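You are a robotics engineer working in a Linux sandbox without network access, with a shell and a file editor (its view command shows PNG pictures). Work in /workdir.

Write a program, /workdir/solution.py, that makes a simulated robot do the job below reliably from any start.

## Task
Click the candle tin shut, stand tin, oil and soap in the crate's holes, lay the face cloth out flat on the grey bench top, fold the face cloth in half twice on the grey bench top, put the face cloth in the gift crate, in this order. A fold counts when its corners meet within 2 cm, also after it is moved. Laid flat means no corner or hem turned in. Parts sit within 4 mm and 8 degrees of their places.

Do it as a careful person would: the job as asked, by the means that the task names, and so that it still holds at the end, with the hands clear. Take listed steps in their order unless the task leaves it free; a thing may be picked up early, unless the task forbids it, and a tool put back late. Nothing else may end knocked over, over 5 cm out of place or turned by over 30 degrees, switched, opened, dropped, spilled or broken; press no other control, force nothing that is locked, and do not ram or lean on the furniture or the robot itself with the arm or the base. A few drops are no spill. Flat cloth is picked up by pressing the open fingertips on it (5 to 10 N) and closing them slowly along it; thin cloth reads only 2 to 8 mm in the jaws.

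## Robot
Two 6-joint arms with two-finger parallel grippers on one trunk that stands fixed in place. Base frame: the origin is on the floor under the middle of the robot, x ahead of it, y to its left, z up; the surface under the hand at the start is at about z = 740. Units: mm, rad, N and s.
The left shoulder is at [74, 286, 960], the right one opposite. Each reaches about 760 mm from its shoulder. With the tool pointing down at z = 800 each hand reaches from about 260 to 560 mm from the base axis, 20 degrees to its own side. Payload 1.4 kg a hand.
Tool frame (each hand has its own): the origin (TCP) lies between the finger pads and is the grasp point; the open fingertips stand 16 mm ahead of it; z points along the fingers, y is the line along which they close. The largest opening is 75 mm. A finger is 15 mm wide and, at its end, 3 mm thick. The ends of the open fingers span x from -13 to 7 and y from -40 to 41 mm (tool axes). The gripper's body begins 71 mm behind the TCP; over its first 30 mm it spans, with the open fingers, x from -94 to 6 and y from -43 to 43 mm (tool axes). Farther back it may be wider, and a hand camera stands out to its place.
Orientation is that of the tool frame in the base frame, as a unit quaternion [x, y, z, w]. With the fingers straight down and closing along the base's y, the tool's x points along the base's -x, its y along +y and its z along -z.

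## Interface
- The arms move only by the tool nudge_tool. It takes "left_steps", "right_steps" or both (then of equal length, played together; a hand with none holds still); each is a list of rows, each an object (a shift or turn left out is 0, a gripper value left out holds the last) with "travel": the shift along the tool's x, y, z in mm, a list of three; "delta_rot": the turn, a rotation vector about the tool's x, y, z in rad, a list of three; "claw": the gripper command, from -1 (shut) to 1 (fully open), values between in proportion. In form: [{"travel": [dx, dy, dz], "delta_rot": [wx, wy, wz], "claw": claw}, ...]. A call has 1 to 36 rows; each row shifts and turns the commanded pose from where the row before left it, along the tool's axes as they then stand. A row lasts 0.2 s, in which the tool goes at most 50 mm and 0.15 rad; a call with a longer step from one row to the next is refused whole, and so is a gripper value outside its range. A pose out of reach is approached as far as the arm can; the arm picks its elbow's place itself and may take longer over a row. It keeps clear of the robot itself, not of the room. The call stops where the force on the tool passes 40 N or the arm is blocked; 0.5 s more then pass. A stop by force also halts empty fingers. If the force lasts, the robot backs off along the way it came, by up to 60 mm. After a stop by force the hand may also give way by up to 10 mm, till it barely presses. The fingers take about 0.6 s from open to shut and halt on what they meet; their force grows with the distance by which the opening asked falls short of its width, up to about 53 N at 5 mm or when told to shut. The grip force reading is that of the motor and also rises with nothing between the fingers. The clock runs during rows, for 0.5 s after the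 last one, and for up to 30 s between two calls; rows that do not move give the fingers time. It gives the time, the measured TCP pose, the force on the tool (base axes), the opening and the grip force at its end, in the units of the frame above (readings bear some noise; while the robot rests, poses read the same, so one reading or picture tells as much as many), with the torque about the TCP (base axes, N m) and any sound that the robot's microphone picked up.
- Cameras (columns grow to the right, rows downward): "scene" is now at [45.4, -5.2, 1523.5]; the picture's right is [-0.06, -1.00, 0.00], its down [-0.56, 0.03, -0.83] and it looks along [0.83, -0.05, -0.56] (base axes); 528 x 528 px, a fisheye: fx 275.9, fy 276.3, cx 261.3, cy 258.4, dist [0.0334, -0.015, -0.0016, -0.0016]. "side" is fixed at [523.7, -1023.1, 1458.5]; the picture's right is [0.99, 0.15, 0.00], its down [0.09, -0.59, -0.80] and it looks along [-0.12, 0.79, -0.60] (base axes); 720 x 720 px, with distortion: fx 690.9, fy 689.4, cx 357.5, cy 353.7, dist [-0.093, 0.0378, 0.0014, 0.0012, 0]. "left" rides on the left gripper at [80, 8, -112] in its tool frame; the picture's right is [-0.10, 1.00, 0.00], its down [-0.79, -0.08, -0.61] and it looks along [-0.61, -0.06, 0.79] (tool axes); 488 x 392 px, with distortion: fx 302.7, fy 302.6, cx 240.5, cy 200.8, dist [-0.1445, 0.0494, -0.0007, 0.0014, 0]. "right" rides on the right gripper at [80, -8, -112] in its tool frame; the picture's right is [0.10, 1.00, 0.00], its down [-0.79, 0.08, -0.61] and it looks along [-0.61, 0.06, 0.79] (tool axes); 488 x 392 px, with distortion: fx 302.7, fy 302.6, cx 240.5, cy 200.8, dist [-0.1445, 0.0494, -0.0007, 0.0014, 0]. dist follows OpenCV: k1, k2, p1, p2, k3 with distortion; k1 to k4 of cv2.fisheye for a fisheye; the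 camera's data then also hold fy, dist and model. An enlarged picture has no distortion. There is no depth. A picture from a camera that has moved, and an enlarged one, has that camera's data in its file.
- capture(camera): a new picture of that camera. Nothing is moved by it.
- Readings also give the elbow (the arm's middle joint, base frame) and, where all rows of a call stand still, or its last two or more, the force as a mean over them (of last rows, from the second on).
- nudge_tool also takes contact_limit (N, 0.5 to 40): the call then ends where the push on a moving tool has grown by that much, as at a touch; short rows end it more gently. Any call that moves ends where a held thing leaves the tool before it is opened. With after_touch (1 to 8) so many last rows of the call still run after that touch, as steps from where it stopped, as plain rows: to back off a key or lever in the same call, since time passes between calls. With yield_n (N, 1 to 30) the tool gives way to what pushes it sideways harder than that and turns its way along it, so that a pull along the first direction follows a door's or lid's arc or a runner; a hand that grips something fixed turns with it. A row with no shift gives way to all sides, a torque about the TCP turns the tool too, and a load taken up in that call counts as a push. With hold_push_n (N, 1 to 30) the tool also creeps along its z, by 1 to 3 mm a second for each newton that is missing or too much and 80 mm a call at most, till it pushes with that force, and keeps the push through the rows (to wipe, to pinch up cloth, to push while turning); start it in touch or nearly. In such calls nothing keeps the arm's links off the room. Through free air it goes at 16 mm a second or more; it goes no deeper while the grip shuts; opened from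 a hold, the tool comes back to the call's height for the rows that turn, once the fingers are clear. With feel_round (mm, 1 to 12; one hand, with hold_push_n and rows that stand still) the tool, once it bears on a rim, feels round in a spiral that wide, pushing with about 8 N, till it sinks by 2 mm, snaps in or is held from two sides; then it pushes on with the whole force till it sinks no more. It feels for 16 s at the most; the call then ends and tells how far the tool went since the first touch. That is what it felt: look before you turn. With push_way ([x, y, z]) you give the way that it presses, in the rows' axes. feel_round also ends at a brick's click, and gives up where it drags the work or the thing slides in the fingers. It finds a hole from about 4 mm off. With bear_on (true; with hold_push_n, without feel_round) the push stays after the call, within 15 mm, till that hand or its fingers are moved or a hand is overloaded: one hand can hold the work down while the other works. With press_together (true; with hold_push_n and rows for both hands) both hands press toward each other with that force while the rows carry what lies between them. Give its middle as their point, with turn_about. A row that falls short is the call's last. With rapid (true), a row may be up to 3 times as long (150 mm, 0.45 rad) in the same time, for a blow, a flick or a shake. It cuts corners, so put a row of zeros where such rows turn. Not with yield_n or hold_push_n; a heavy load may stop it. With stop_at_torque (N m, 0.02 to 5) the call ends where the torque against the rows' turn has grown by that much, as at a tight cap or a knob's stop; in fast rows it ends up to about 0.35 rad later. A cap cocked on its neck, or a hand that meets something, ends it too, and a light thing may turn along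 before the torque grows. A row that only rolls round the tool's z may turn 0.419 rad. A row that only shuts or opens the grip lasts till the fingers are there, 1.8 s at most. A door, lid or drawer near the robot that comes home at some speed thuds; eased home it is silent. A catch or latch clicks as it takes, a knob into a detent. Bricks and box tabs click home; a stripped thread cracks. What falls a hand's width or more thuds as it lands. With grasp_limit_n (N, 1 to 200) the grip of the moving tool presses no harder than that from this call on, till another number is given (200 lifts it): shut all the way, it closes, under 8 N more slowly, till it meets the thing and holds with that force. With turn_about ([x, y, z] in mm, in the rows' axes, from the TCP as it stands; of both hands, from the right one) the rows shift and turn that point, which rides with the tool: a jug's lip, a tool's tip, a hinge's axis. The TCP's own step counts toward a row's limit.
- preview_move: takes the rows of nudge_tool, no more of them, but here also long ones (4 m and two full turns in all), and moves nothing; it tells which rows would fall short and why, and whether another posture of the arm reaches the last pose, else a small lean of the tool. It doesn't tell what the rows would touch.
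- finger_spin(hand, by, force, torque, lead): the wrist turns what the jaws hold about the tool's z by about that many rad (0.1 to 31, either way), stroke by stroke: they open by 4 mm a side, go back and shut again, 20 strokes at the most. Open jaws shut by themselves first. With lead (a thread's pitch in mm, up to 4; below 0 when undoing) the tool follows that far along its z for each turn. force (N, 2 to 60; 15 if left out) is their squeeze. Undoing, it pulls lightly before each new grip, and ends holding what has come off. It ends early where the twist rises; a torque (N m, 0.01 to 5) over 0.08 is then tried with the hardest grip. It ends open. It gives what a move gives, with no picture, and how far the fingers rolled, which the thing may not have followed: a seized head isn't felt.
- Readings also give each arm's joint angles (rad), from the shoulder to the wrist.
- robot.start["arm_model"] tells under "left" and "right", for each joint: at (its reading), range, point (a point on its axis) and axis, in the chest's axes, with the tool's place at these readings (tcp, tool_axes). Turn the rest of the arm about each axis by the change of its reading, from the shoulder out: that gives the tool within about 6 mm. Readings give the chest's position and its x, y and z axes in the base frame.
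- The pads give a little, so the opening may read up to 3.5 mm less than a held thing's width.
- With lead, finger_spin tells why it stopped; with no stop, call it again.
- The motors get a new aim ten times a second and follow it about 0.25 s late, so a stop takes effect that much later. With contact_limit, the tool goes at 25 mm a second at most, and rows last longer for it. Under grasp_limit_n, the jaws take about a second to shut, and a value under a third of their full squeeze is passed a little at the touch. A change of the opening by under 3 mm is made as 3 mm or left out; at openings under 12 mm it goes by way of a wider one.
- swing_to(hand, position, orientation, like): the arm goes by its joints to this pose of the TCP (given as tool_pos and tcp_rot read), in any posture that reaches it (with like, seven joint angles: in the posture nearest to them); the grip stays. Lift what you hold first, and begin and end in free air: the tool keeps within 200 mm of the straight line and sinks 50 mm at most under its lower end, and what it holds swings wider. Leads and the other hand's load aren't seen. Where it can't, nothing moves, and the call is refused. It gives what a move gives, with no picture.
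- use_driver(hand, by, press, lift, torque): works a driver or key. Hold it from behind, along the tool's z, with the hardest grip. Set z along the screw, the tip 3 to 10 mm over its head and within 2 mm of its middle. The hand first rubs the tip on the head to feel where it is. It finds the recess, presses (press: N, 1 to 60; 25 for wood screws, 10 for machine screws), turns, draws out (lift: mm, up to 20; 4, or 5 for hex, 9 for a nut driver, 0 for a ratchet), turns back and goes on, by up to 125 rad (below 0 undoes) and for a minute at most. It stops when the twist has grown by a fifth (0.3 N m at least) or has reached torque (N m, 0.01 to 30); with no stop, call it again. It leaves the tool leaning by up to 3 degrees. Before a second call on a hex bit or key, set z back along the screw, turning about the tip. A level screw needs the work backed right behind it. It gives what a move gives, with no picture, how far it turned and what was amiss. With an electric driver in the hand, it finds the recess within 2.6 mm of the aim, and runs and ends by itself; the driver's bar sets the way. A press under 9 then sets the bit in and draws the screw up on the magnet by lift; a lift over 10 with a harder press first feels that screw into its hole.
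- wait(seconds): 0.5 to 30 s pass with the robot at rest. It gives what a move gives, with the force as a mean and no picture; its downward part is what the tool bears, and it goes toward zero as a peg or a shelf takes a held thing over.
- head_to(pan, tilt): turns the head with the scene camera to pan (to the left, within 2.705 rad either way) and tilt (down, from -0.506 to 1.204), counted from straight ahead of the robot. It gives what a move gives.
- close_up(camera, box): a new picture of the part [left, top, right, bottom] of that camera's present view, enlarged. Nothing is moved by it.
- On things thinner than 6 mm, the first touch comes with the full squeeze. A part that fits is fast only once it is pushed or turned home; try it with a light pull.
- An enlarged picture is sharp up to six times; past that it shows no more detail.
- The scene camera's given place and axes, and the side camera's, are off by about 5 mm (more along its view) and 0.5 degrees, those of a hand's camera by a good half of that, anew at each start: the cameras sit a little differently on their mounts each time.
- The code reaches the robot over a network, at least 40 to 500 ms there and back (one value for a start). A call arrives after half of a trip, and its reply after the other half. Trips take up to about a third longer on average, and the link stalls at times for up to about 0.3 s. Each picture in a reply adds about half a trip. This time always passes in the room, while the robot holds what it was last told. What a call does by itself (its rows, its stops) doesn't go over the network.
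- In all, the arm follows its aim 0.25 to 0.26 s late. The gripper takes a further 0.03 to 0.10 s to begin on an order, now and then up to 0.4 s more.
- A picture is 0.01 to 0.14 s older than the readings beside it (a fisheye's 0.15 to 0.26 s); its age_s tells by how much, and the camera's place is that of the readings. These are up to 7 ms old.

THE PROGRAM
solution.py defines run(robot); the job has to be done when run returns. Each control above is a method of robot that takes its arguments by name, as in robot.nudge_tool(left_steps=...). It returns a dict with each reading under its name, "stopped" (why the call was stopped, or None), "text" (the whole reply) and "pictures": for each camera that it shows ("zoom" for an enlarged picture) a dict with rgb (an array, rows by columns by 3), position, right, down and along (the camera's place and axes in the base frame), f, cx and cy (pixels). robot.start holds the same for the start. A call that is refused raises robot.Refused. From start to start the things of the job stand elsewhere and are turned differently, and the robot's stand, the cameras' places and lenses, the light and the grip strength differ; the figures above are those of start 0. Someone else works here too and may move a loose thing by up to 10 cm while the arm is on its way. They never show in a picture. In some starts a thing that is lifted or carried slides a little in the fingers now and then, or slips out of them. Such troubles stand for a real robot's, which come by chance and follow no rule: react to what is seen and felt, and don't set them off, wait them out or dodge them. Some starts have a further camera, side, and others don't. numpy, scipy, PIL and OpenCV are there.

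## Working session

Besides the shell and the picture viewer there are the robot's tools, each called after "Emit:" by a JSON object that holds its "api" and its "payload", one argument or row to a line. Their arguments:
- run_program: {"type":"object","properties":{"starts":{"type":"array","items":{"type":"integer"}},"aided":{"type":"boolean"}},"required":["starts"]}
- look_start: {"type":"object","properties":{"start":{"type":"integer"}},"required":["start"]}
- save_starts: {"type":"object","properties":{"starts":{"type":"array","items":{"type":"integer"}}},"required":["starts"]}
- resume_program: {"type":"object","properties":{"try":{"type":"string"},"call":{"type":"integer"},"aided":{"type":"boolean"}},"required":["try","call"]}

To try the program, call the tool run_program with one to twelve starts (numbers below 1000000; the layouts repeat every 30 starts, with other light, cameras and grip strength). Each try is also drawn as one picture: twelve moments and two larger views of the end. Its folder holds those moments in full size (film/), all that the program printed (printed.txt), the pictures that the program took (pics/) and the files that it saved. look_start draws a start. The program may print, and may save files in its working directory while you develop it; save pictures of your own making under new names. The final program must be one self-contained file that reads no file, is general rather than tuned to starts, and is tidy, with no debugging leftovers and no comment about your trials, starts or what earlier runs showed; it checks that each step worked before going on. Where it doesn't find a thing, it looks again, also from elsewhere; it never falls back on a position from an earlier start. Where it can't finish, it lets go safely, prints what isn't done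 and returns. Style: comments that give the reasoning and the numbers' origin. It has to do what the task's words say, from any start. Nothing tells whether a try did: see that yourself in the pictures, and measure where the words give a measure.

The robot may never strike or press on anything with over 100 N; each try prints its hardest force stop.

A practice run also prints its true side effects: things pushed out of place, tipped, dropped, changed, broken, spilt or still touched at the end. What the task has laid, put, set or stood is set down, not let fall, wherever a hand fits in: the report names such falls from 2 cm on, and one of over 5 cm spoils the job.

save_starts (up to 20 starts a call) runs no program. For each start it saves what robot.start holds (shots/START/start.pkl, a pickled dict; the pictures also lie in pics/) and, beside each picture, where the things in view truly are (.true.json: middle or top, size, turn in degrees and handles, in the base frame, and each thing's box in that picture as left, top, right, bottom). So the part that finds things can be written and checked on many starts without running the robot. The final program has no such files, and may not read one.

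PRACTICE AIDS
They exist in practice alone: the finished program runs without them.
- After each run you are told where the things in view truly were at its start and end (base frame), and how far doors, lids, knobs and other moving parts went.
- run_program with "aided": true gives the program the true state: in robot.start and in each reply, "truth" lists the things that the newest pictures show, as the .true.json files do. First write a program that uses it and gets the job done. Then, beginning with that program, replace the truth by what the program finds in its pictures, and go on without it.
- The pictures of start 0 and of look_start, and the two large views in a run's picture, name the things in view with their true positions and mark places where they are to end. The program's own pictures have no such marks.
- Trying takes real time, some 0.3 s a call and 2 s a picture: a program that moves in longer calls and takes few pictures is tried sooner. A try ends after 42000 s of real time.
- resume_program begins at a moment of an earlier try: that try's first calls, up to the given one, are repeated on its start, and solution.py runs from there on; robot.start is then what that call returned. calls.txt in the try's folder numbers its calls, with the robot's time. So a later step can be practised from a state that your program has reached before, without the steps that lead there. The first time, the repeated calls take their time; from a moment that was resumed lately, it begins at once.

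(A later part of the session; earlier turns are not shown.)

Emit:
{"api": "run_program", "payload": {
  "starts": [0,2,3,8,9,12,13,18,19,24,27,28],
  "aided": true
}}

```text
start 0: the program ran to its end; ended at 78 s after 51 calls; force stops 0; side effects: none; picture: runs/027_start0/film.png
truly, at the start (base frame, mm): gift crate middle [620.0, -352.0, 760.0], turned 7.0 degrees; copper candle tin middle [496.0, -80.0, 765.0], turned -51.0 degrees; bath oil bottle middle [429.0, -222.0, 778.0], turned 119.0 degrees; soap cube middle [397.0, -542.0, 757.0], turned -177.0 degrees; copper tin lid middle [398.0, -325.0, 746.0], turned -107.0 degrees; face cloth middle [575.0, 29.0, 762.0], its own corners [[608.0, 85.0, 743.0], [513.0, 42.0, 743.0], [528.0, -123.0, 743.0], [637.0, 88.0, 743.0]], 32% lying open; grey bench top top [573.0, -50.0, 740.0], turned -90.0 degrees; gift crate top [583.0, -357.0, 745.0], turned 7.0 degrees
truly, at the end (base frame, mm): gift crate middle [620.0, -352.0, 760.0], turned 7.0 degrees; copper candle tin middle [496.0, -80.0, 765.0], turned -51.0 degrees; bath oil bottle middle [429.0, -222.0, 778.0], turned 119.0 degrees; soap cube middle [397.0, -542.0, 757.0], turned -177.0 degrees; copper tin lid middle [398.0, -325.0, 746.0], turned -107.0 degrees; face cloth middle [575.0, 29.0, 762.0], its own corners [[608.0, 85.0, 743.0], [513.0, 42.0, 743.0], [528.0, -123.0, 743.0], [637.0, 88.0, 743.0]], 32% lying open; grey bench top top [573.0, -50.0, 740.0], turned -90.0 degrees; gift crate top [583.0, -357.0, 745.0], turned 7.0 degrees
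CRASH File "solution.py", line 1210, in is_seated | return thing in rig.places and norm((rig.places[thing] - seat_of(rig, thing))[:3, 3]) < 0.5 | File "solution.py", line 1206, in seat_of | return rig.places[CRATE] @ pose(at_height(HOLES[thing.name], CRATE.FLOOR)) | KeyError: 'open tin'

start 2: the program ran to its end; ended at 57 s after 51 calls; force stops 0; side effects: none; picture: runs/027_start2/film.png
truly, at the start (base frame, mm): gift crate middle [543.0, -141.0, 760.0], turned -102.0 degrees; copper candle tin middle [280.0, 133.0, 765.0], turned 88.0 degrees; bath oil bottle middle [371.0, 158.0, 778.0], turned 2.0 degrees; soap cube middle [357.0, -208.0, 757.0], turned 169.0 degrees; copper tin lid middle [351.0, -44.0, 746.0], turned 177.0 degrees; face cloth middle [404.0, 278.0, 763.0], its own corners [[426.0, 335.0, 743.0], [347.0, 277.0, 745.0], [406.0, 125.0, 743.0], [451.0, 357.0, 743.0]], 31% lying open; grey bench top top [473.0, 150.0, 740.0], turned -90.0 degrees; gift crate top [550.0, -104.0, 745.0], turned -102.0 degrees
truly, at the end (base frame, mm): gift crate middle [543.0, -141.0, 760.0], turned -102.0 degrees; copper candle tin middle [280.0, 133.0, 765.0], turned 88.0 degrees; bath oil bottle middle [371.0, 158.0, 778.0], turned 2.0 degrees; soap cube middle [357.0, -208.0, 757.0], turned 169.0 degrees; copper tin lid middle [351.0, -44.0, 746.0], turned 177.0 degrees; face cloth middle [404.0, 278.0, 763.0], its own corners [[426.0, 335.0, 743.0], [347.0, 277.0, 745.0], [406.0, 125.0, 743.0], [451.0, 357.0, 743.0]], 31% lying open; grey bench top top [473.0, 150.0, 740.0], turned -90.0 degrees; gift crate top [550.0, -104.0, 745.0], turned -102.0 degrees
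CRASH File "solution.py", line 1210, in is_seated | return thing in rig.places and norm((rig.places[thing] - seat_of(rig, thing))[:3, 3]) < 0.5 | File "solution.py", line 1206, in seat_of | return rig.places[CRATE] @ pose(at_height(HOLES[thing.name], CRATE.FLOOR)) | KeyError: 'open tin'

start 3: the program ran to its end; ended at 63 s after 51 calls; force stops 0; side effects: none; picture: runs/027_start3/film.png
truly, at the start (base frame, mm): gift crate middle [523.0, -332.0, 760.0], turned 133.0 degrees; copper candle tin middle [259.0, -358.0, 765.0], turned -14.0 degrees; bath oil bottle middle [231.0, -285.0, 778.0], turned 8.0 degrees; soap cube middle [276.0, -484.0, 757.0], turned -59.0 degrees; copper tin lid middle [298.0, -268.0, 746.0], turned -83.0 degrees; face cloth middle [462.0, 2.0, 765.0], its own corners [[470.0, 77.0, 743.0], [416.0, -7.0, 743.0], [492.0, -147.0, 743.0], [484.0, 78.0, 743.0]], 28% lying open; gift crate top [549.0, -360.0, 745.0], turned 133.0 degrees
truly, at the end (base frame, mm): gift crate middle [523.0, -332.0, 760.0], turned 133.0 degrees; copper candle tin middle [259.0, -358.0, 765.0], turned -14.0 degrees; bath oil bottle middle [231.0, -285.0, 778.0], turned 8.0 degrees; soap cube middle [276.0, -484.0, 757.0], turned -59.0 degrees; copper tin lid middle [298.0, -268.0, 746.0], turned -83.0 degrees; face cloth middle [462.0, 2.0, 765.0], its own corners [[470.0, 77.0, 743.0], [416.0, -7.0, 743.0], [492.0, -147.0, 743.0], [484.0, 78.0, 743.0]], 28% lying open; gift crate top [549.0, -360.0, 745.0], turned 133.0 degrees
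CRASH File "solution.py", line 1210, in is_seated | return thing in rig.places and norm((rig.places[thing] - seat_of(rig, thing))[:3, 3]) < 0.5 | File "solution.py", line 1206, in seat_of | return rig.places[CRATE] @ pose(at_height(HOLES[thing.name], CRATE.FLOOR)) | KeyError: 'open tin'

start 8: the program ran to its end; ended at 54 s after 52 calls; force stops 0; side effects: none; picture: runs/027_start8/film.png
truly, at the start (base frame, mm): gift crate middle [655.0, -33.0, 760.0], turned 141.0 degrees; copper candle tin middle [333.0, -15.0, 765.0], turned -1.0 degrees; bath oil bottle middle [423.0, -125.0, 778.0], turned -127.0 degrees; soap cube middle [601.0, -264.0, 757.0], turned 125.0 degrees; copper tin lid middle [521.0, -214.0, 746.0], turned -118.0 degrees; face cloth middle [403.0, 182.0, 763.0], its own corners [[356.0, 235.0, 745.0], [377.0, 128.0, 743.0], [536.0, 99.0, 743.0], [363.0, 262.0, 743.0]], 31% lying open; grey bench top top [441.0, 158.0, 740.0], turned -45.0 degrees; gift crate top [684.0, -57.0, 745.0], turned 141.0 degrees
truly, at the end (base frame, mm): gift crate middle [655.0, -33.0, 760.0], turned 141.0 degrees; copper candle tin middle [333.0, -15.0, 765.0], turned -1.0 degrees; bath oil bottle middle [423.0, -125.0, 778.0], turned -127.0 degrees; soap cube middle [601.0, -264.0, 757.0], turned 125.0 degrees; copper tin lid middle [521.0, -214.0, 746.0], turned -118.0 degrees; face cloth middle [403.0, 182.0, 763.0], its own corners [[356.0, 235.0, 745.0], [377.0, 128.0, 743.0], [536.0, 99.0, 743.0], [363.0, 262.0, 743.0]], 31% lying open; grey bench top top [441.0, 158.0, 740.0], turned -45.0 degrees; gift crate top [684.0, -57.0, 745.0], turned 141.0 degrees
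CRASH File "solution.py", line 1210, in is_seated | return thing in rig.places and norm((rig.places[thing] - seat_of(rig, thing))[:3, 3]) < 0.5 | File "solution.py", line 1206, in seat_of | return rig.places[CRATE] @ pose(at_height(HOLES[thing.name], CRATE.FLOOR)) | KeyError: 'open tin'

start 9: the program ran to its end; ended at 87 s after 71 calls; force stops 0; side effects: none; picture: runs/027_start9/film.png
truly, at the start (base frame, mm): gift crate middle [667.0, -478.0, 760.0], turned 14.0 degrees; copper candle tin middle [499.0, -182.0, 765.0], turned 173.0 degrees; bath oil bottle middle [448.0, -291.0, 778.0], turned 99.0 degrees; soap cube middle [396.0, -606.0, 757.0], turned 128.0 degrees; copper tin lid middle [452.0, -394.0, 746.0], turned -86.0 degrees; face cloth middle [468.0, -96.0, 767.0], its own corners [[525.0, -53.0, 743.0], [424.0, -73.0, 743.0], [396.0, -228.0, 743.0], [542.0, -61.0, 743.0]], 25% lying open; grey bench top top [573.0, -150.0, 740.0], turned -90.0 degrees; gift crate top [630.0, -487.0, 745.0], turned 14.0 degrees
truly, at the end (base frame, mm): gift crate middle [667.0, -478.0, 760.0], turned 14.0 degrees; copper candle tin middle [499.0, -182.0, 765.0], turned 173.0 degrees; bath oil bottle middle [448.0, -291.0, 778.0], turned 99.0 degrees; soap cube middle [396.0, -606.0, 757.0], turned 128.0 degrees; copper tin lid middle [452.0, -394.0, 746.0], turned -86.0 degrees; face cloth middle [468.0, -96.0, 767.0], its own corners [[525.0, -53.0, 743.0], [424.0, -73.0, 743.0], [396.0, -228.0, 743.0], [542.0, -61.0, 743.0]], 25% lying open; grey bench top top [573.0, -150.0, 740.0], turned -90.0 degrees; gift crate top [630.0, -487.0, 745.0], turned 14.0 degrees
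CRASH File "solution.py", line 1210, in is_seated | return thing in rig.places and norm((rig.places[thing] - seat_of(rig, thing))[:3, 3]) < 0.5 | File "solution.py", line 1206, in seat_of | return rig.places[CRATE] @ pose(at_height(HOLES[thing.name], CRATE.FLOOR)) | KeyError: 'lid'

start 12: the program ran to its end; ended at 62 s after 51 calls; force stops 0; side effects: none; picture: runs/027_start12/film.png
truly, at the start (base frame, mm): gift crate middle [627.0, -98.0, 760.0], turned -155.0 degrees; copper candle tin middle [426.0, 204.0, 765.0], turned -79.0 degrees; bath oil bottle middle [336.0, -213.0, 778.0], turned -165.0 degrees; soap cube middle [355.0, -113.0, 757.0], turned -174.0 degrees; copper tin lid middle [371.0, 88.0, 746.0], turned 46.0 degrees; face cloth middle [500.0, 221.0, 766.0], its own corners [[536.0, 276.0, 744.0], [456.0, 228.0, 744.0], [463.0, 71.0, 743.0], [546.0, 277.0, 743.0]], 27% lying open; grey bench top top [573.0, 250.0, 740.0], turned -90.0 degrees; gift crate top [661.0, -82.0, 745.0], turned -155.0 degrees
truly, at the end (base frame, mm): gift crate middle [627.0, -98.0, 760.0], turned -155.0 degrees; copper candle tin middle [426.0, 204.0, 765.0], turned -79.0 degrees; bath oil bottle middle [336.0, -213.0, 778.0], turned -165.0 degrees; soap cube middle [355.0, -113.0, 757.0], turned -174.0 degrees; copper tin lid middle [371.0, 88.0, 746.0], turned 46.0 degrees; face cloth middle [500.0, 221.0, 766.0], its own corners [[536.0, 276.0, 744.0], [456.0, 228.0, 744.0], [463.0, 71.0, 743.0], [546.0, 277.0, 743.0]], 27% lying open; grey bench top top [573.0, 250.0, 740.0], turned -90.0 degrees; gift crate top [661.0, -82.0, 745.0], turned -155.0 degrees
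CRASH File "solution.py", line 1210, in is_seated | return thing in rig.places and norm((rig.places[thing] - seat_of(rig, thing))[:3, 3]) < 0.5 | File "solution.py", line 1206, in seat_of | return rig.places[CRATE] @ pose(at_height(HOLES[thing.name], CRATE.FLOOR)) | KeyError: 'open tin'

start 13: the program ran to its end; ended at 77 s after 52 calls; force stops 0; side effects: none; picture: runs/027_start13/film.png
truly, at the start (base frame, mm): gift crate middle [630.0, -238.0, 760.0], turned -126.0 degrees; copper candle tin middle [512.0, 12.0, 765.0], turned -168.0 degrees; bath oil bottle middle [343.0, -402.0, 778.0], turned -151.0 degrees; soap cube middle [373.0, -312.0, 757.0], turned 54.0 degrees; copper tin lid middle [367.0, -204.0, 746.0], turned -159.0 degrees; face cloth middle [450.0, 103.0, 767.0], its own corners [[495.0, 150.0, 743.0], [397.0, 108.0, 743.0], [387.0, -40.0, 743.0], [522.0, 148.0, 743.0]], 28% lying open; grey bench top top [573.0, 50.0, 740.0], turned -90.0 degrees; gift crate top [652.0, -208.0, 745.0], turned -126.0 degrees
truly, at the end (base frame, mm): gift crate middle [630.0, -238.0, 760.0], turned -126.0 degrees; copper candle tin middle [512.0, 12.0, 765.0], turned -168.0 degrees; bath oil bottle middle [343.0, -402.0, 778.0], turned -151.0 degrees; soap cube middle [373.0, -312.0, 757.0], turned 54.0 degrees; copper tin lid middle [367.0, -204.0, 746.0], turned -159.0 degrees; face cloth middle [450.0, 103.0, 767.0], its own corners [[495.0, 150.0, 743.0], [397.0, 108.0, 743.0], [387.0, -40.0, 743.0], [522.0, 148.0, 743.0]], 28% lying open; grey bench top top [573.0, 50.0, 740.0], turned -90.0 degrees; gift crate top [652.0, -208.0, 745.0], turned -126.0 degrees
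CRASH File "solution.py", line 1210, in is_seated | return thing in rig.places and norm((rig.places[thing] - seat_of(rig, thing))[:3, 3]) < 0.5 | File "solution.py", line 1206, in seat_of | return rig.places[CRATE] @ pose(at_height(HOLES[thing.name], CRATE.FLOOR)) | KeyError: 'open tin'

start 18: the program ran to its end; ended at 65 s after 52 calls; force stops 0; side effects: none; picture: runs/027_start18/film.png
truly, at the start (base frame, mm): gift crate middle [679.0, 15.0, 760.0], turned -157.0 degrees; copper candle tin middle [366.0, -64.0, 765.0], turned -40.0 degrees; bath oil bottle middle [419.0, 43.0, 778.0], turned -92.0 degrees; soap cube middle [741.0, -258.0, 757.0], turned 72.0 degrees; copper tin lid middle [535.0, -175.0, 746.0], turned 51.0 degrees; face cloth middle [328.0, 147.0, 765.0], its own corners [[283.0, 209.0, 743.0], [301.0, 110.0, 743.0], [450.0, 58.0, 743.0], [292.0, 223.0, 743.0]], 28% lying open; grey bench top top [441.0, 158.0, 740.0], turned -45.0 degrees; gift crate top [714.0, 30.0, 745.0], turned -157.0 degrees
truly, at the end (base frame, mm): gift crate middle [679.0, 15.0, 760.0], turned -157.0 degrees; copper candle tin middle [366.0, -64.0, 765.0], turned -40.0 degrees; bath oil bottle middle [419.0, 43.0, 778.0], turned -92.0 degrees; soap cube middle [741.0, -258.0, 757.0], turned 72.0 degrees; copper tin lid middle [535.0, -175.0, 746.0], turned 51.0 degrees; face cloth middle [328.0, 147.0, 765.0], its own corners [[283.0, 209.0, 743.0], [301.0, 110.0, 743.0], [450.0, 58.0, 743.0], [292.0, 223.0, 743.0]], 28% lying open; grey bench top top [441.0, 158.0, 740.0], turned -45.0 degrees; gift crate top [714.0, 30.0, 745.0], turned -157.0 degrees
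CRASH File "solution.py", line 1210, in is_seated | return thing in rig.places and norm((rig.places[thing] - seat_of(rig, thing))[:3, 3]) < 0.5 | File "solution.py", line 1206, in seat_of | return rig.places[CRATE] @ pose(at_height(HOLES[thing.name], CRATE.FLOOR)) | KeyError: 'open tin'

start 19: the program ran to its end; ended at 52 s after 51 calls; force stops 0; side effects: none; picture: runs/027_start19/film.png
truly, at the start (base frame, mm): gift crate middle [550.0, 306.0, 760.0], turned -58.0 degrees; copper candle tin middle [436.0, 107.0, 765.0], turned 51.0 degrees; bath oil bottle middle [603.0, 27.0, 778.0], turned 21.0 degrees; soap cube middle [677.0, 76.0, 757.0], turned -157.0 degrees; copper tin lid middle [297.0, 261.0, 746.0], turned -59.0 degrees; face cloth middle [358.0, 343.0, 769.0], its own corners [[316.0, 403.0, 743.0], [331.0, 306.0, 743.0], [468.0, 240.0, 746.0], [380.0, 445.0, 743.0]], 24% lying open; grey bench top top [405.0, 405.0, 740.0], turned -45.0 degrees; gift crate top [530.0, 338.0, 745.0], turned -58.0 degrees
truly, at the end (base frame, mm): gift crate middle [550.0, 306.0, 760.0], turned -58.0 degrees; copper candle tin middle [436.0, 107.0, 765.0], turned 51.0 degrees; bath oil bottle middle [603.0, 27.0, 778.0], turned 21.0 degrees; soap cube middle [677.0, 76.0, 757.0], turned -157.0 degrees; copper tin lid middle [297.0, 261.0, 746.0], turned -59.0 degrees; face cloth middle [358.0, 343.0, 769.0], its own corners [[316.0, 403.0, 743.0], [331.0, 306.0, 743.0], [468.0, 240.0, 746.0], [380.0, 445.0, 743.0]], 24% lying open; grey bench top top [405.0, 405.0, 740.0], turned -45.0 degrees; gift crate top [530.0, 338.0, 745.0], turned -58.0 degrees
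CRASH File "solution.py", line 1210, in is_seated | return thing in rig.places and norm((rig.places[thing] - seat_of(rig, thing))[:3, 3]) < 0.5 | File "solution.py", line 1206, in seat_of | return rig.places[CRATE] @ pose(at_height(HOLES[thing.name], CRATE.FLOOR)) | KeyError: 'open tin'

start 24: the program ran to its end; ended at 55 s after 52 calls; force stops 0; side effects: none; picture: runs/027_start24/film.png
truly, at the start (base frame, mm): gift crate middle [711.0, -26.0, 760.0], turned -65.0 degrees; copper candle tin middle [319.0, 27.0, 765.0], turned 9.0 degrees; bath oil bottle middle [473.0, -190.0, 778.0], turned -10.0 degrees; soap cube middle [572.0, -288.0, 757.0], turned 57.0 degrees; copper tin lid middle [663.0, -267.0, 746.0], turned -39.0 degrees; face cloth middle [404.0, 92.0, 765.0], its own corners [[396.0, 156.0, 743.0], [360.0, 64.0, 743.0], [465.0, -54.0, 743.0], [411.0, 169.0, 743.0]], 30% lying open; gift crate top [696.0, 9.0, 745.0], turned -65.0 degrees
truly, at the end (base frame, mm): gift crate middle [711.0, -26.0, 760.0], turned -65.0 degrees; copper candle tin middle [319.0, 27.0, 765.0], turned 9.0 degrees; bath oil bottle middle [473.0, -190.0, 778.0], turned -10.0 degrees; soap cube middle [572.0, -288.0, 757.0], turned 57.0 degrees; copper tin lid middle [663.0, -267.0, 746.0], turned -39.0 degrees; face cloth middle [404.0, 92.0, 765.0], its own corners [[396.0, 156.0, 743.0], [360.0, 64.0, 743.0], [465.0, -54.0, 743.0], [411.0, 169.0, 743.0]], 30% lying open; grey bench top top [440.0, 158.0, 740.0], turned -45.0 degrees; gift crate top [696.0, 9.0, 745.0], turned -65.0 degrees
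CRASH File "solution.py", line 1210, in is_seated | return thing in rig.places and norm((rig.places[thing] - seat_of(rig, thing))[:3, 3]) < 0.5 | File "solution.py", line 1206, in seat_of | return rig.places[CRATE] @ pose(at_height(HOLES[thing.name], CRATE.FLOOR)) | KeyError: 'open tin'

start 27: the program ran to its end; ended at 54 s after 52 calls; force stops 0; side effects: none; picture: runs/027_start27/film.png
truly, at the start (base frame, mm): gift crate middle [733.0, -42.0, 760.0], turned -77.0 degrees; copper candle tin middle [435.0, -60.0, 765.0], turned -83.0 degrees; bath oil bottle middle [648.0, -258.0, 778.0], turned 58.0 degrees; soap cube middle [520.0, -269.0, 757.0], turned -59.0 degrees; copper tin lid middle [493.0, -181.0, 746.0], turned -40.0 degrees; face cloth middle [444.0, 121.0, 765.0], its own corners [[424.0, 187.0, 745.0], [409.0, 89.0, 743.0], [531.0, -12.0, 743.0], [428.0, 198.0, 743.0]], 29% lying open; grey bench top top [511.0, 87.0, 740.0], turned -45.0 degrees; gift crate top [724.0, -5.0, 745.0], turned -77.0 degrees
truly, at the end (base frame, mm): gift crate middle [733.0, -42.0, 760.0], turned -77.0 degrees; copper candle tin middle [435.0, -60.0, 765.0], turned -83.0 degrees; bath oil bottle middle [648.0, -258.0, 778.0], turned 58.0 degrees; soap cube middle [520.0, -269.0, 757.0], turned -59.0 degrees; copper tin lid middle [493.0, -181.0, 746.0], turned -40.0 degrees; face cloth middle [444.0, 121.0, 765.0], its own corners [[424.0, 187.0, 745.0], [409.0, 89.0, 743.0], [531.0, -12.0, 743.0], [428.0, 198.0, 743.0]], 29% lying open; grey bench top top [511.0, 87.0, 740.0], turned -45.0 degrees; gift crate top [724.0, -5.0, 745.0], turned -77.0 degrees
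CRASH File "solution.py", line 1210, in is_seated | return thing in rig.places and norm((rig.places[thing] - seat_of(rig, thing))[:3, 3]) < 0.5 | File "solution.py", line 1206, in seat_of | return rig.places[CRATE] @ pose(at_height(HOLES[thing.name], CRATE.FLOOR)) | KeyError: 'open tin'

start 28: the program ran to its end; ended at 54 s after 51 calls; force stops 0; side effects: none; picture: runs/027_start28/film.png
truly, at the start (base frame, mm): gift crate middle [485.0, -300.0, 760.0], turned -75.0 degrees; copper candle tin middle [229.0, -229.0, 765.0], turned -115.0 degrees; bath oil bottle middle [235.0, -372.0, 778.0], turned -106.0 degrees; soap cube middle [227.0, -433.0, 757.0], turned 127.0 degrees; copper tin lid middle [231.0, 5.0, 746.0], turned 44.0 degrees; face cloth middle [333.0, 30.0, 765.0], its own corners [[395.0, 84.0, 743.0], [292.0, 53.0, 743.0], [269.0, -96.0, 743.0], [437.0, 59.0, 745.0]], 30% lying open; grey bench top top [423.0, 0.0, 740.0], turned -90.0 degrees; gift crate top [475.0, -264.0, 745.0], turned -75.0 degrees
truly, at the end (base frame, mm): gift crate middle [485.0, -300.0, 760.0], turned -75.0 degrees; copper candle tin middle [229.0, -229.0, 765.0], turned -115.0 degrees; bath oil bottle middle [235.0, -372.0, 778.0], turned -106.0 degrees; soap cube middle [227.0, -433.0, 757.0], turned 127.0 degrees; copper tin lid middle [231.0, 5.0, 746.0], turned 44.0 degrees; face cloth middle [333.0, 30.0, 765.0], its own corners [[395.0, 84.0, 743.0], [292.0, 53.0, 743.0], [269.0, -96.0, 743.0], [437.0, 59.0, 745.0]], 30% lying open; grey bench top top [423.0, 0.0, 740.0], turned -90.0 degrees; gift crate top [475.0, -264.0, 745.0], turned -75.0 degrees
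CRASH File "solution.py", line 1210, in is_seated | return thing in rig.places and norm((rig.places[thing] - seat_of(rig, thing))[:3, 3]) < 0.5 | File "solution.py", line 1206, in seat_of | return rig.places[CRATE] @ pose(at_height(HOLES[thing.name], CRATE.FLOOR)) | KeyError: 'open tin'
```

```bash
cd /workdir; sed -i 's/    return thing in rig.places and norm((rig.places\[thing\] - seat_of(rig, thing))\[:3, 3\]) < 0.5/    return thing.name in HOLES and thing in rig.places and norm((rig.places[thing] - seat_of(rig, thing))[:3, 3]) < 0.5/' src/45_finding.py; for s in 0 3 9 18 28; do echo == $s; grep -vE "sight|adjust|Traceback|File|^ +[a-z_~^]" runs/027_start$s/log.txt | cut -c1-150; done; grep -c "true " runs/027_*/log.txt | tr '\n' ' '
```

```text
== 0
  68.2 crate [ 625.1 -359.5  740. ] [7. 0.] 0.90 moved [0.1 0. ]
  68.2 locate oil [ 434.7 -227.9  740. ] [-0.1  0. ] score 0.90 share 0.40
  68.2 locate oil [ 424.5 -220.7  753.9] [149.9  90.  178.6] score 0.59 share 0.16
  68.2 locate soap [ 400.1 -547.8  740. ] [2.8 0. ] score 1.18 share 0.70
  68.2 locate open tin [502.8 -86.8 740. ] [0.2 0. ] score 1.04 share 0.69
  68.2 locate lid [504.3 -86.6 740. ] [-0.5  0. ] score 0.70 share 0.24
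  68.2 locate lid [ 402.7 -330.5  740. ] [0.3 0. ] score 1.15 share 0.70
  68.2    true open tin [-1.8 -0.8] [740.0, 790.0] 0
  68.2    true oil [-0.6 -1.7] [740.0, 816.0] 0
  68.2    true soap [ 2.1 -1.8] [740.0, 774.0] 0
  68.2    true lid [ 0.4 -2.1] [740.0, 753.0] 0
  75.0 CHECKPOINT cal call 48
  76.5 crate [ 625.1 -359.5  740. ] [7. 0.] 0.90 moved [0. 0.]
KeyError: 'open tin'

== 3
  56.1 crate [ 525.3 -333.7  740. ] [133.1   0. ] 0.90 moved [-0.4 -0.2]
  56.1 locate oil [ 233.4 -285.3  740. ] [-0.1  0. ] score 0.81 share 0.49
  56.1 locate oil [ 227.9 -271.2  753.9] [-47.8  90.  -15. ] score 0.56 share 0.13
  56.1 locate soap [ 277.8 -484.9  740. ] [31.1  0. ] score 1.20 share 0.82
  56.1 locate open tin [ 261.4 -357.8  740. ] [-1.7  0. ] score 1.08 share 0.62
  56.1 locate lid [ 262.4 -358.9  740. ] [1. 0.] score 0.57 share 0.19
  56.1 locate lid [ 300.2 -268.6  740. ] [0.1 0. ] score 1.14 share 0.73
  56.1    true open tin [ 0.  -2.4] [740.0, 790.0] 0
  56.1    true oil [-0.2 -1.9] [740.0, 816.0] 0
  56.1    true soap [ 0.9 -1.2] [740.0, 774.0] 0
  56.1    true lid [-0.  -1.5] [740.0, 753.0] 0
  60.8 CHECKPOINT cal call 48
  62.0 crate [ 525.6 -333.5  740. ] [133.1   0. ] 0.90 moved [0.2 0.1]
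KeyError: 'open tin'

== 9
  53.4 crate [ 667.7 -484.5  740. ] [13.3  0. ] 0.90 moved [0. 0.]
  53.4 locate oil [ 450.6 -296.1  740. ] [-1.1  0. ] score 0.99 share 0.55
  53.4 locate soap [ 396.6 -612.   740. ] [38.3  0. ] score 1.13 share 0.83
  53.4 locate open tin [ 432.8 -380.2  740. ] [1.8 0. ] score 0.60 share 0.33
  53.4 locate lid [ 453.4 -398.7  740. ] [-1.  0.] score 1.14 share 0.79
  53.4 locate open tin [ 502.6 -187.6  740. ] [0. 0.] score 0.46
  53.4 locate open tin [ 252.9 -593.9  740. ] [0. 0.] score 0.09
  53.4 locate open tin [387.7 416.2 740. ] [0. 0.] score -0.02
  60.8 locate open tin [ 499.3 -188.1  740. ] [2.4 0. ] score 0.72 share 0.30
  60.8 locate open tin [ 273.6 -183.8  740. ] [0. 0.] score 0.14
  65.4 locate open tin [ 278.7 -531.1  740. ] [0. 0.] score 0.13
  68.6 locate open tin [ 499.4 -189.1  740. ] [0. 0.] score 0.44
  73.9 locate open tin [ 536.1 -484.6  740. ] [0. 0.] score 0.18
  73.9 locate open tin [ 497.  -185.3  740. ] [0. 0.] score 0.18
  79.8 locate open tin [ 499.6 -189.1  740. ] [1.3 0. ] score 0.74 share 0.33
  79.8    true oil [0.4 1.1] [740.0, 816.0] 0
  79.8    true soap [-1.3  2.6] [740.0, 774.0] 0
  79.8    true lid [0.3 0.7] [740.0, 753.0] 0
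  84.8 CHECKPOINT cal call 68
  86.0 crate [ 667.7 -484.5  740. ] [13.3  0. ] 0.89 moved [ 0. -0.]
KeyError: 'lid'

== 18
  57.6 crate [682.3  13.  740. ] [-157.    0.] 0.92 moved [-0.2 -0.2]
  57.6 locate oil [422.   42.5 740. ] [0.3 0. ] score 0.60 share 0.62
  57.6 locate oil [455.1  36.8 753.9] [-45.  90. 180.] score 0.42
  57.6 locate soap [ 639.5 -435.   740. ] [2.1 0. ] score 0.70 share 0.02
  57.6 locate soap [ 743.6 -260.3  740. ] [-17.7   0. ] score 0.97 share 0.84
  57.6 locate open tin [368.8 -65.3 740. ] [-1.2  0. ] score 1.08 share 0.72
  57.6 locate lid [370.1 -65.2 740. ] [0.3 0. ] score 0.56 share 0.27
  57.6 locate lid [ 537.3 -176.8  740. ] [0.1 0. ] score 1.13 share 0.80
  57.6    true open tin [ 0.4 -0.5] [740.0, 790.0] 0
  57.6    true oil [ 0.3 -1.3] [740.0, 816.0] 0
  57.6    true soap [0.6 0.3] [740.0, 774.0] 0
  57.6    true lid [ 0.9 -0.1] [740.0, 753.0] 0
  63.0 CHECKPOINT cal call 49
  64.2 crate [682.6  13.2 740. ] [-157.    0.] 0.93 moved [0.3 0.2]
KeyError: 'open tin'

== 28
  49.2 crate [ 481.4 -300.3  740. ] [-75.   0.] 0.95 moved [0. 0.]
  49.2 locate oil [ 231.8 -372.2  740. ] [-0.7  0. ] score 0.85 share 0.46
  49.2 locate oil [ 225.4 -356.7  753.9] [-147.9   90.    84.6] score 0.58 share 0.12
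  49.2 locate soap [ 223.2 -432.4  740. ] [37.1  0. ] score 1.12 share 0.79
  49.2 locate open tin [219.8   5.6 740. ] [3. 0.] score 0.99 share 0.40
  49.2 locate lid [229.    6.4 740. ] [1.6 0. ] score 1.07 share 0.66
  49.2 locate open tin [ 226.1 -228.4  740. ] [-1.  0.] score 1.04 share 0.73
  49.2    true open tin [-0.7 -1. ] [740.0, 790.0] 0
  49.2    true oil [-0.4 -0.2] [740.0, 816.0] 0
  49.2    true soap [ 0.2 -0.9] [740.0, 774.0] 0
  49.2    true lid [-1.6 -1.8] [740.0, 753.0] 0
  52.4 CHECKPOINT cal call 48
  53.5 crate [ 481.4 -300.3  740. ] [-75.   0.] 0.94 moved [ 0. -0.]
KeyError: 'open tin'

runs/027_start0/log.txt:4 runs/027_start12/log.txt:4 runs/027_start13/log.txt:4 runs/027_start18/log.txt:4 runs/027_start19/log.txt:4 runs/027_start2/log.txt:4 runs/027_start24/log.txt:4 runs/027_start27/log.txt:4 runs/027_start28/log.txt:4 runs/027_start3/log.txt:4 runs/027_start8/log.txt:4 runs/027_start9/log.txt:3 
```

```bash
cd /workdir && ls && ls src dev && wc -l src/*
```

```text
dbg
dev
pics
runs
shots
solution.py
src
start0
dev:
b1.py
base0.py
build.py
bx.py
c0.py
c1.py
c10.py
c2.py
c3.py
c4.py
c5.py
c6.py
c7.py
c8.py
c9.py
cal.pkl
cm.py
common.py
cv1.py
cv2_.py
debug.py
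dm.py
dry.py
e1.py
e2.py
e3.py
e4.py
e5.py
f1.py
f2.py
f3.py
fit0.py
fit1.py
fit2.py
fx.py
hs.py
kin0.py
layouts.py
locks
m1.png
m2.png
m3.png
mock.py
mont.py
old_folds.py
r1.py
shape.py
sol.py
summ.py
t1.py
t2.py
t3.py
t4.py
t5.py
t6.py
t_ik.py
top.py
util.py
v1.py
v2.py
v3.py
v4.py
v5.py
x1.py

src:
10_geometry.py
15_things.py
20_camera.py
30_robot.py
40_survey.py
45_finding.py
50_placing.py
52_crate.py
55_cloth_sight.py
60_cloth_moves.py
65_cloth_work.py
80_job.py
   252 src/10_geometry.py
    92 src/15_things.py
   283 src/20_camera.py
   292 src/30_robot.py
   169 src/40_survey.py
   148 src/45_finding.py
   241 src/50_placing.py
   136 src/52_crate.py
   154 src/55_cloth_sight.py
   306 src/60_cloth_moves.py
   289 src/65_cloth_work.py
    75 src/80_job.py
  2437 total
```

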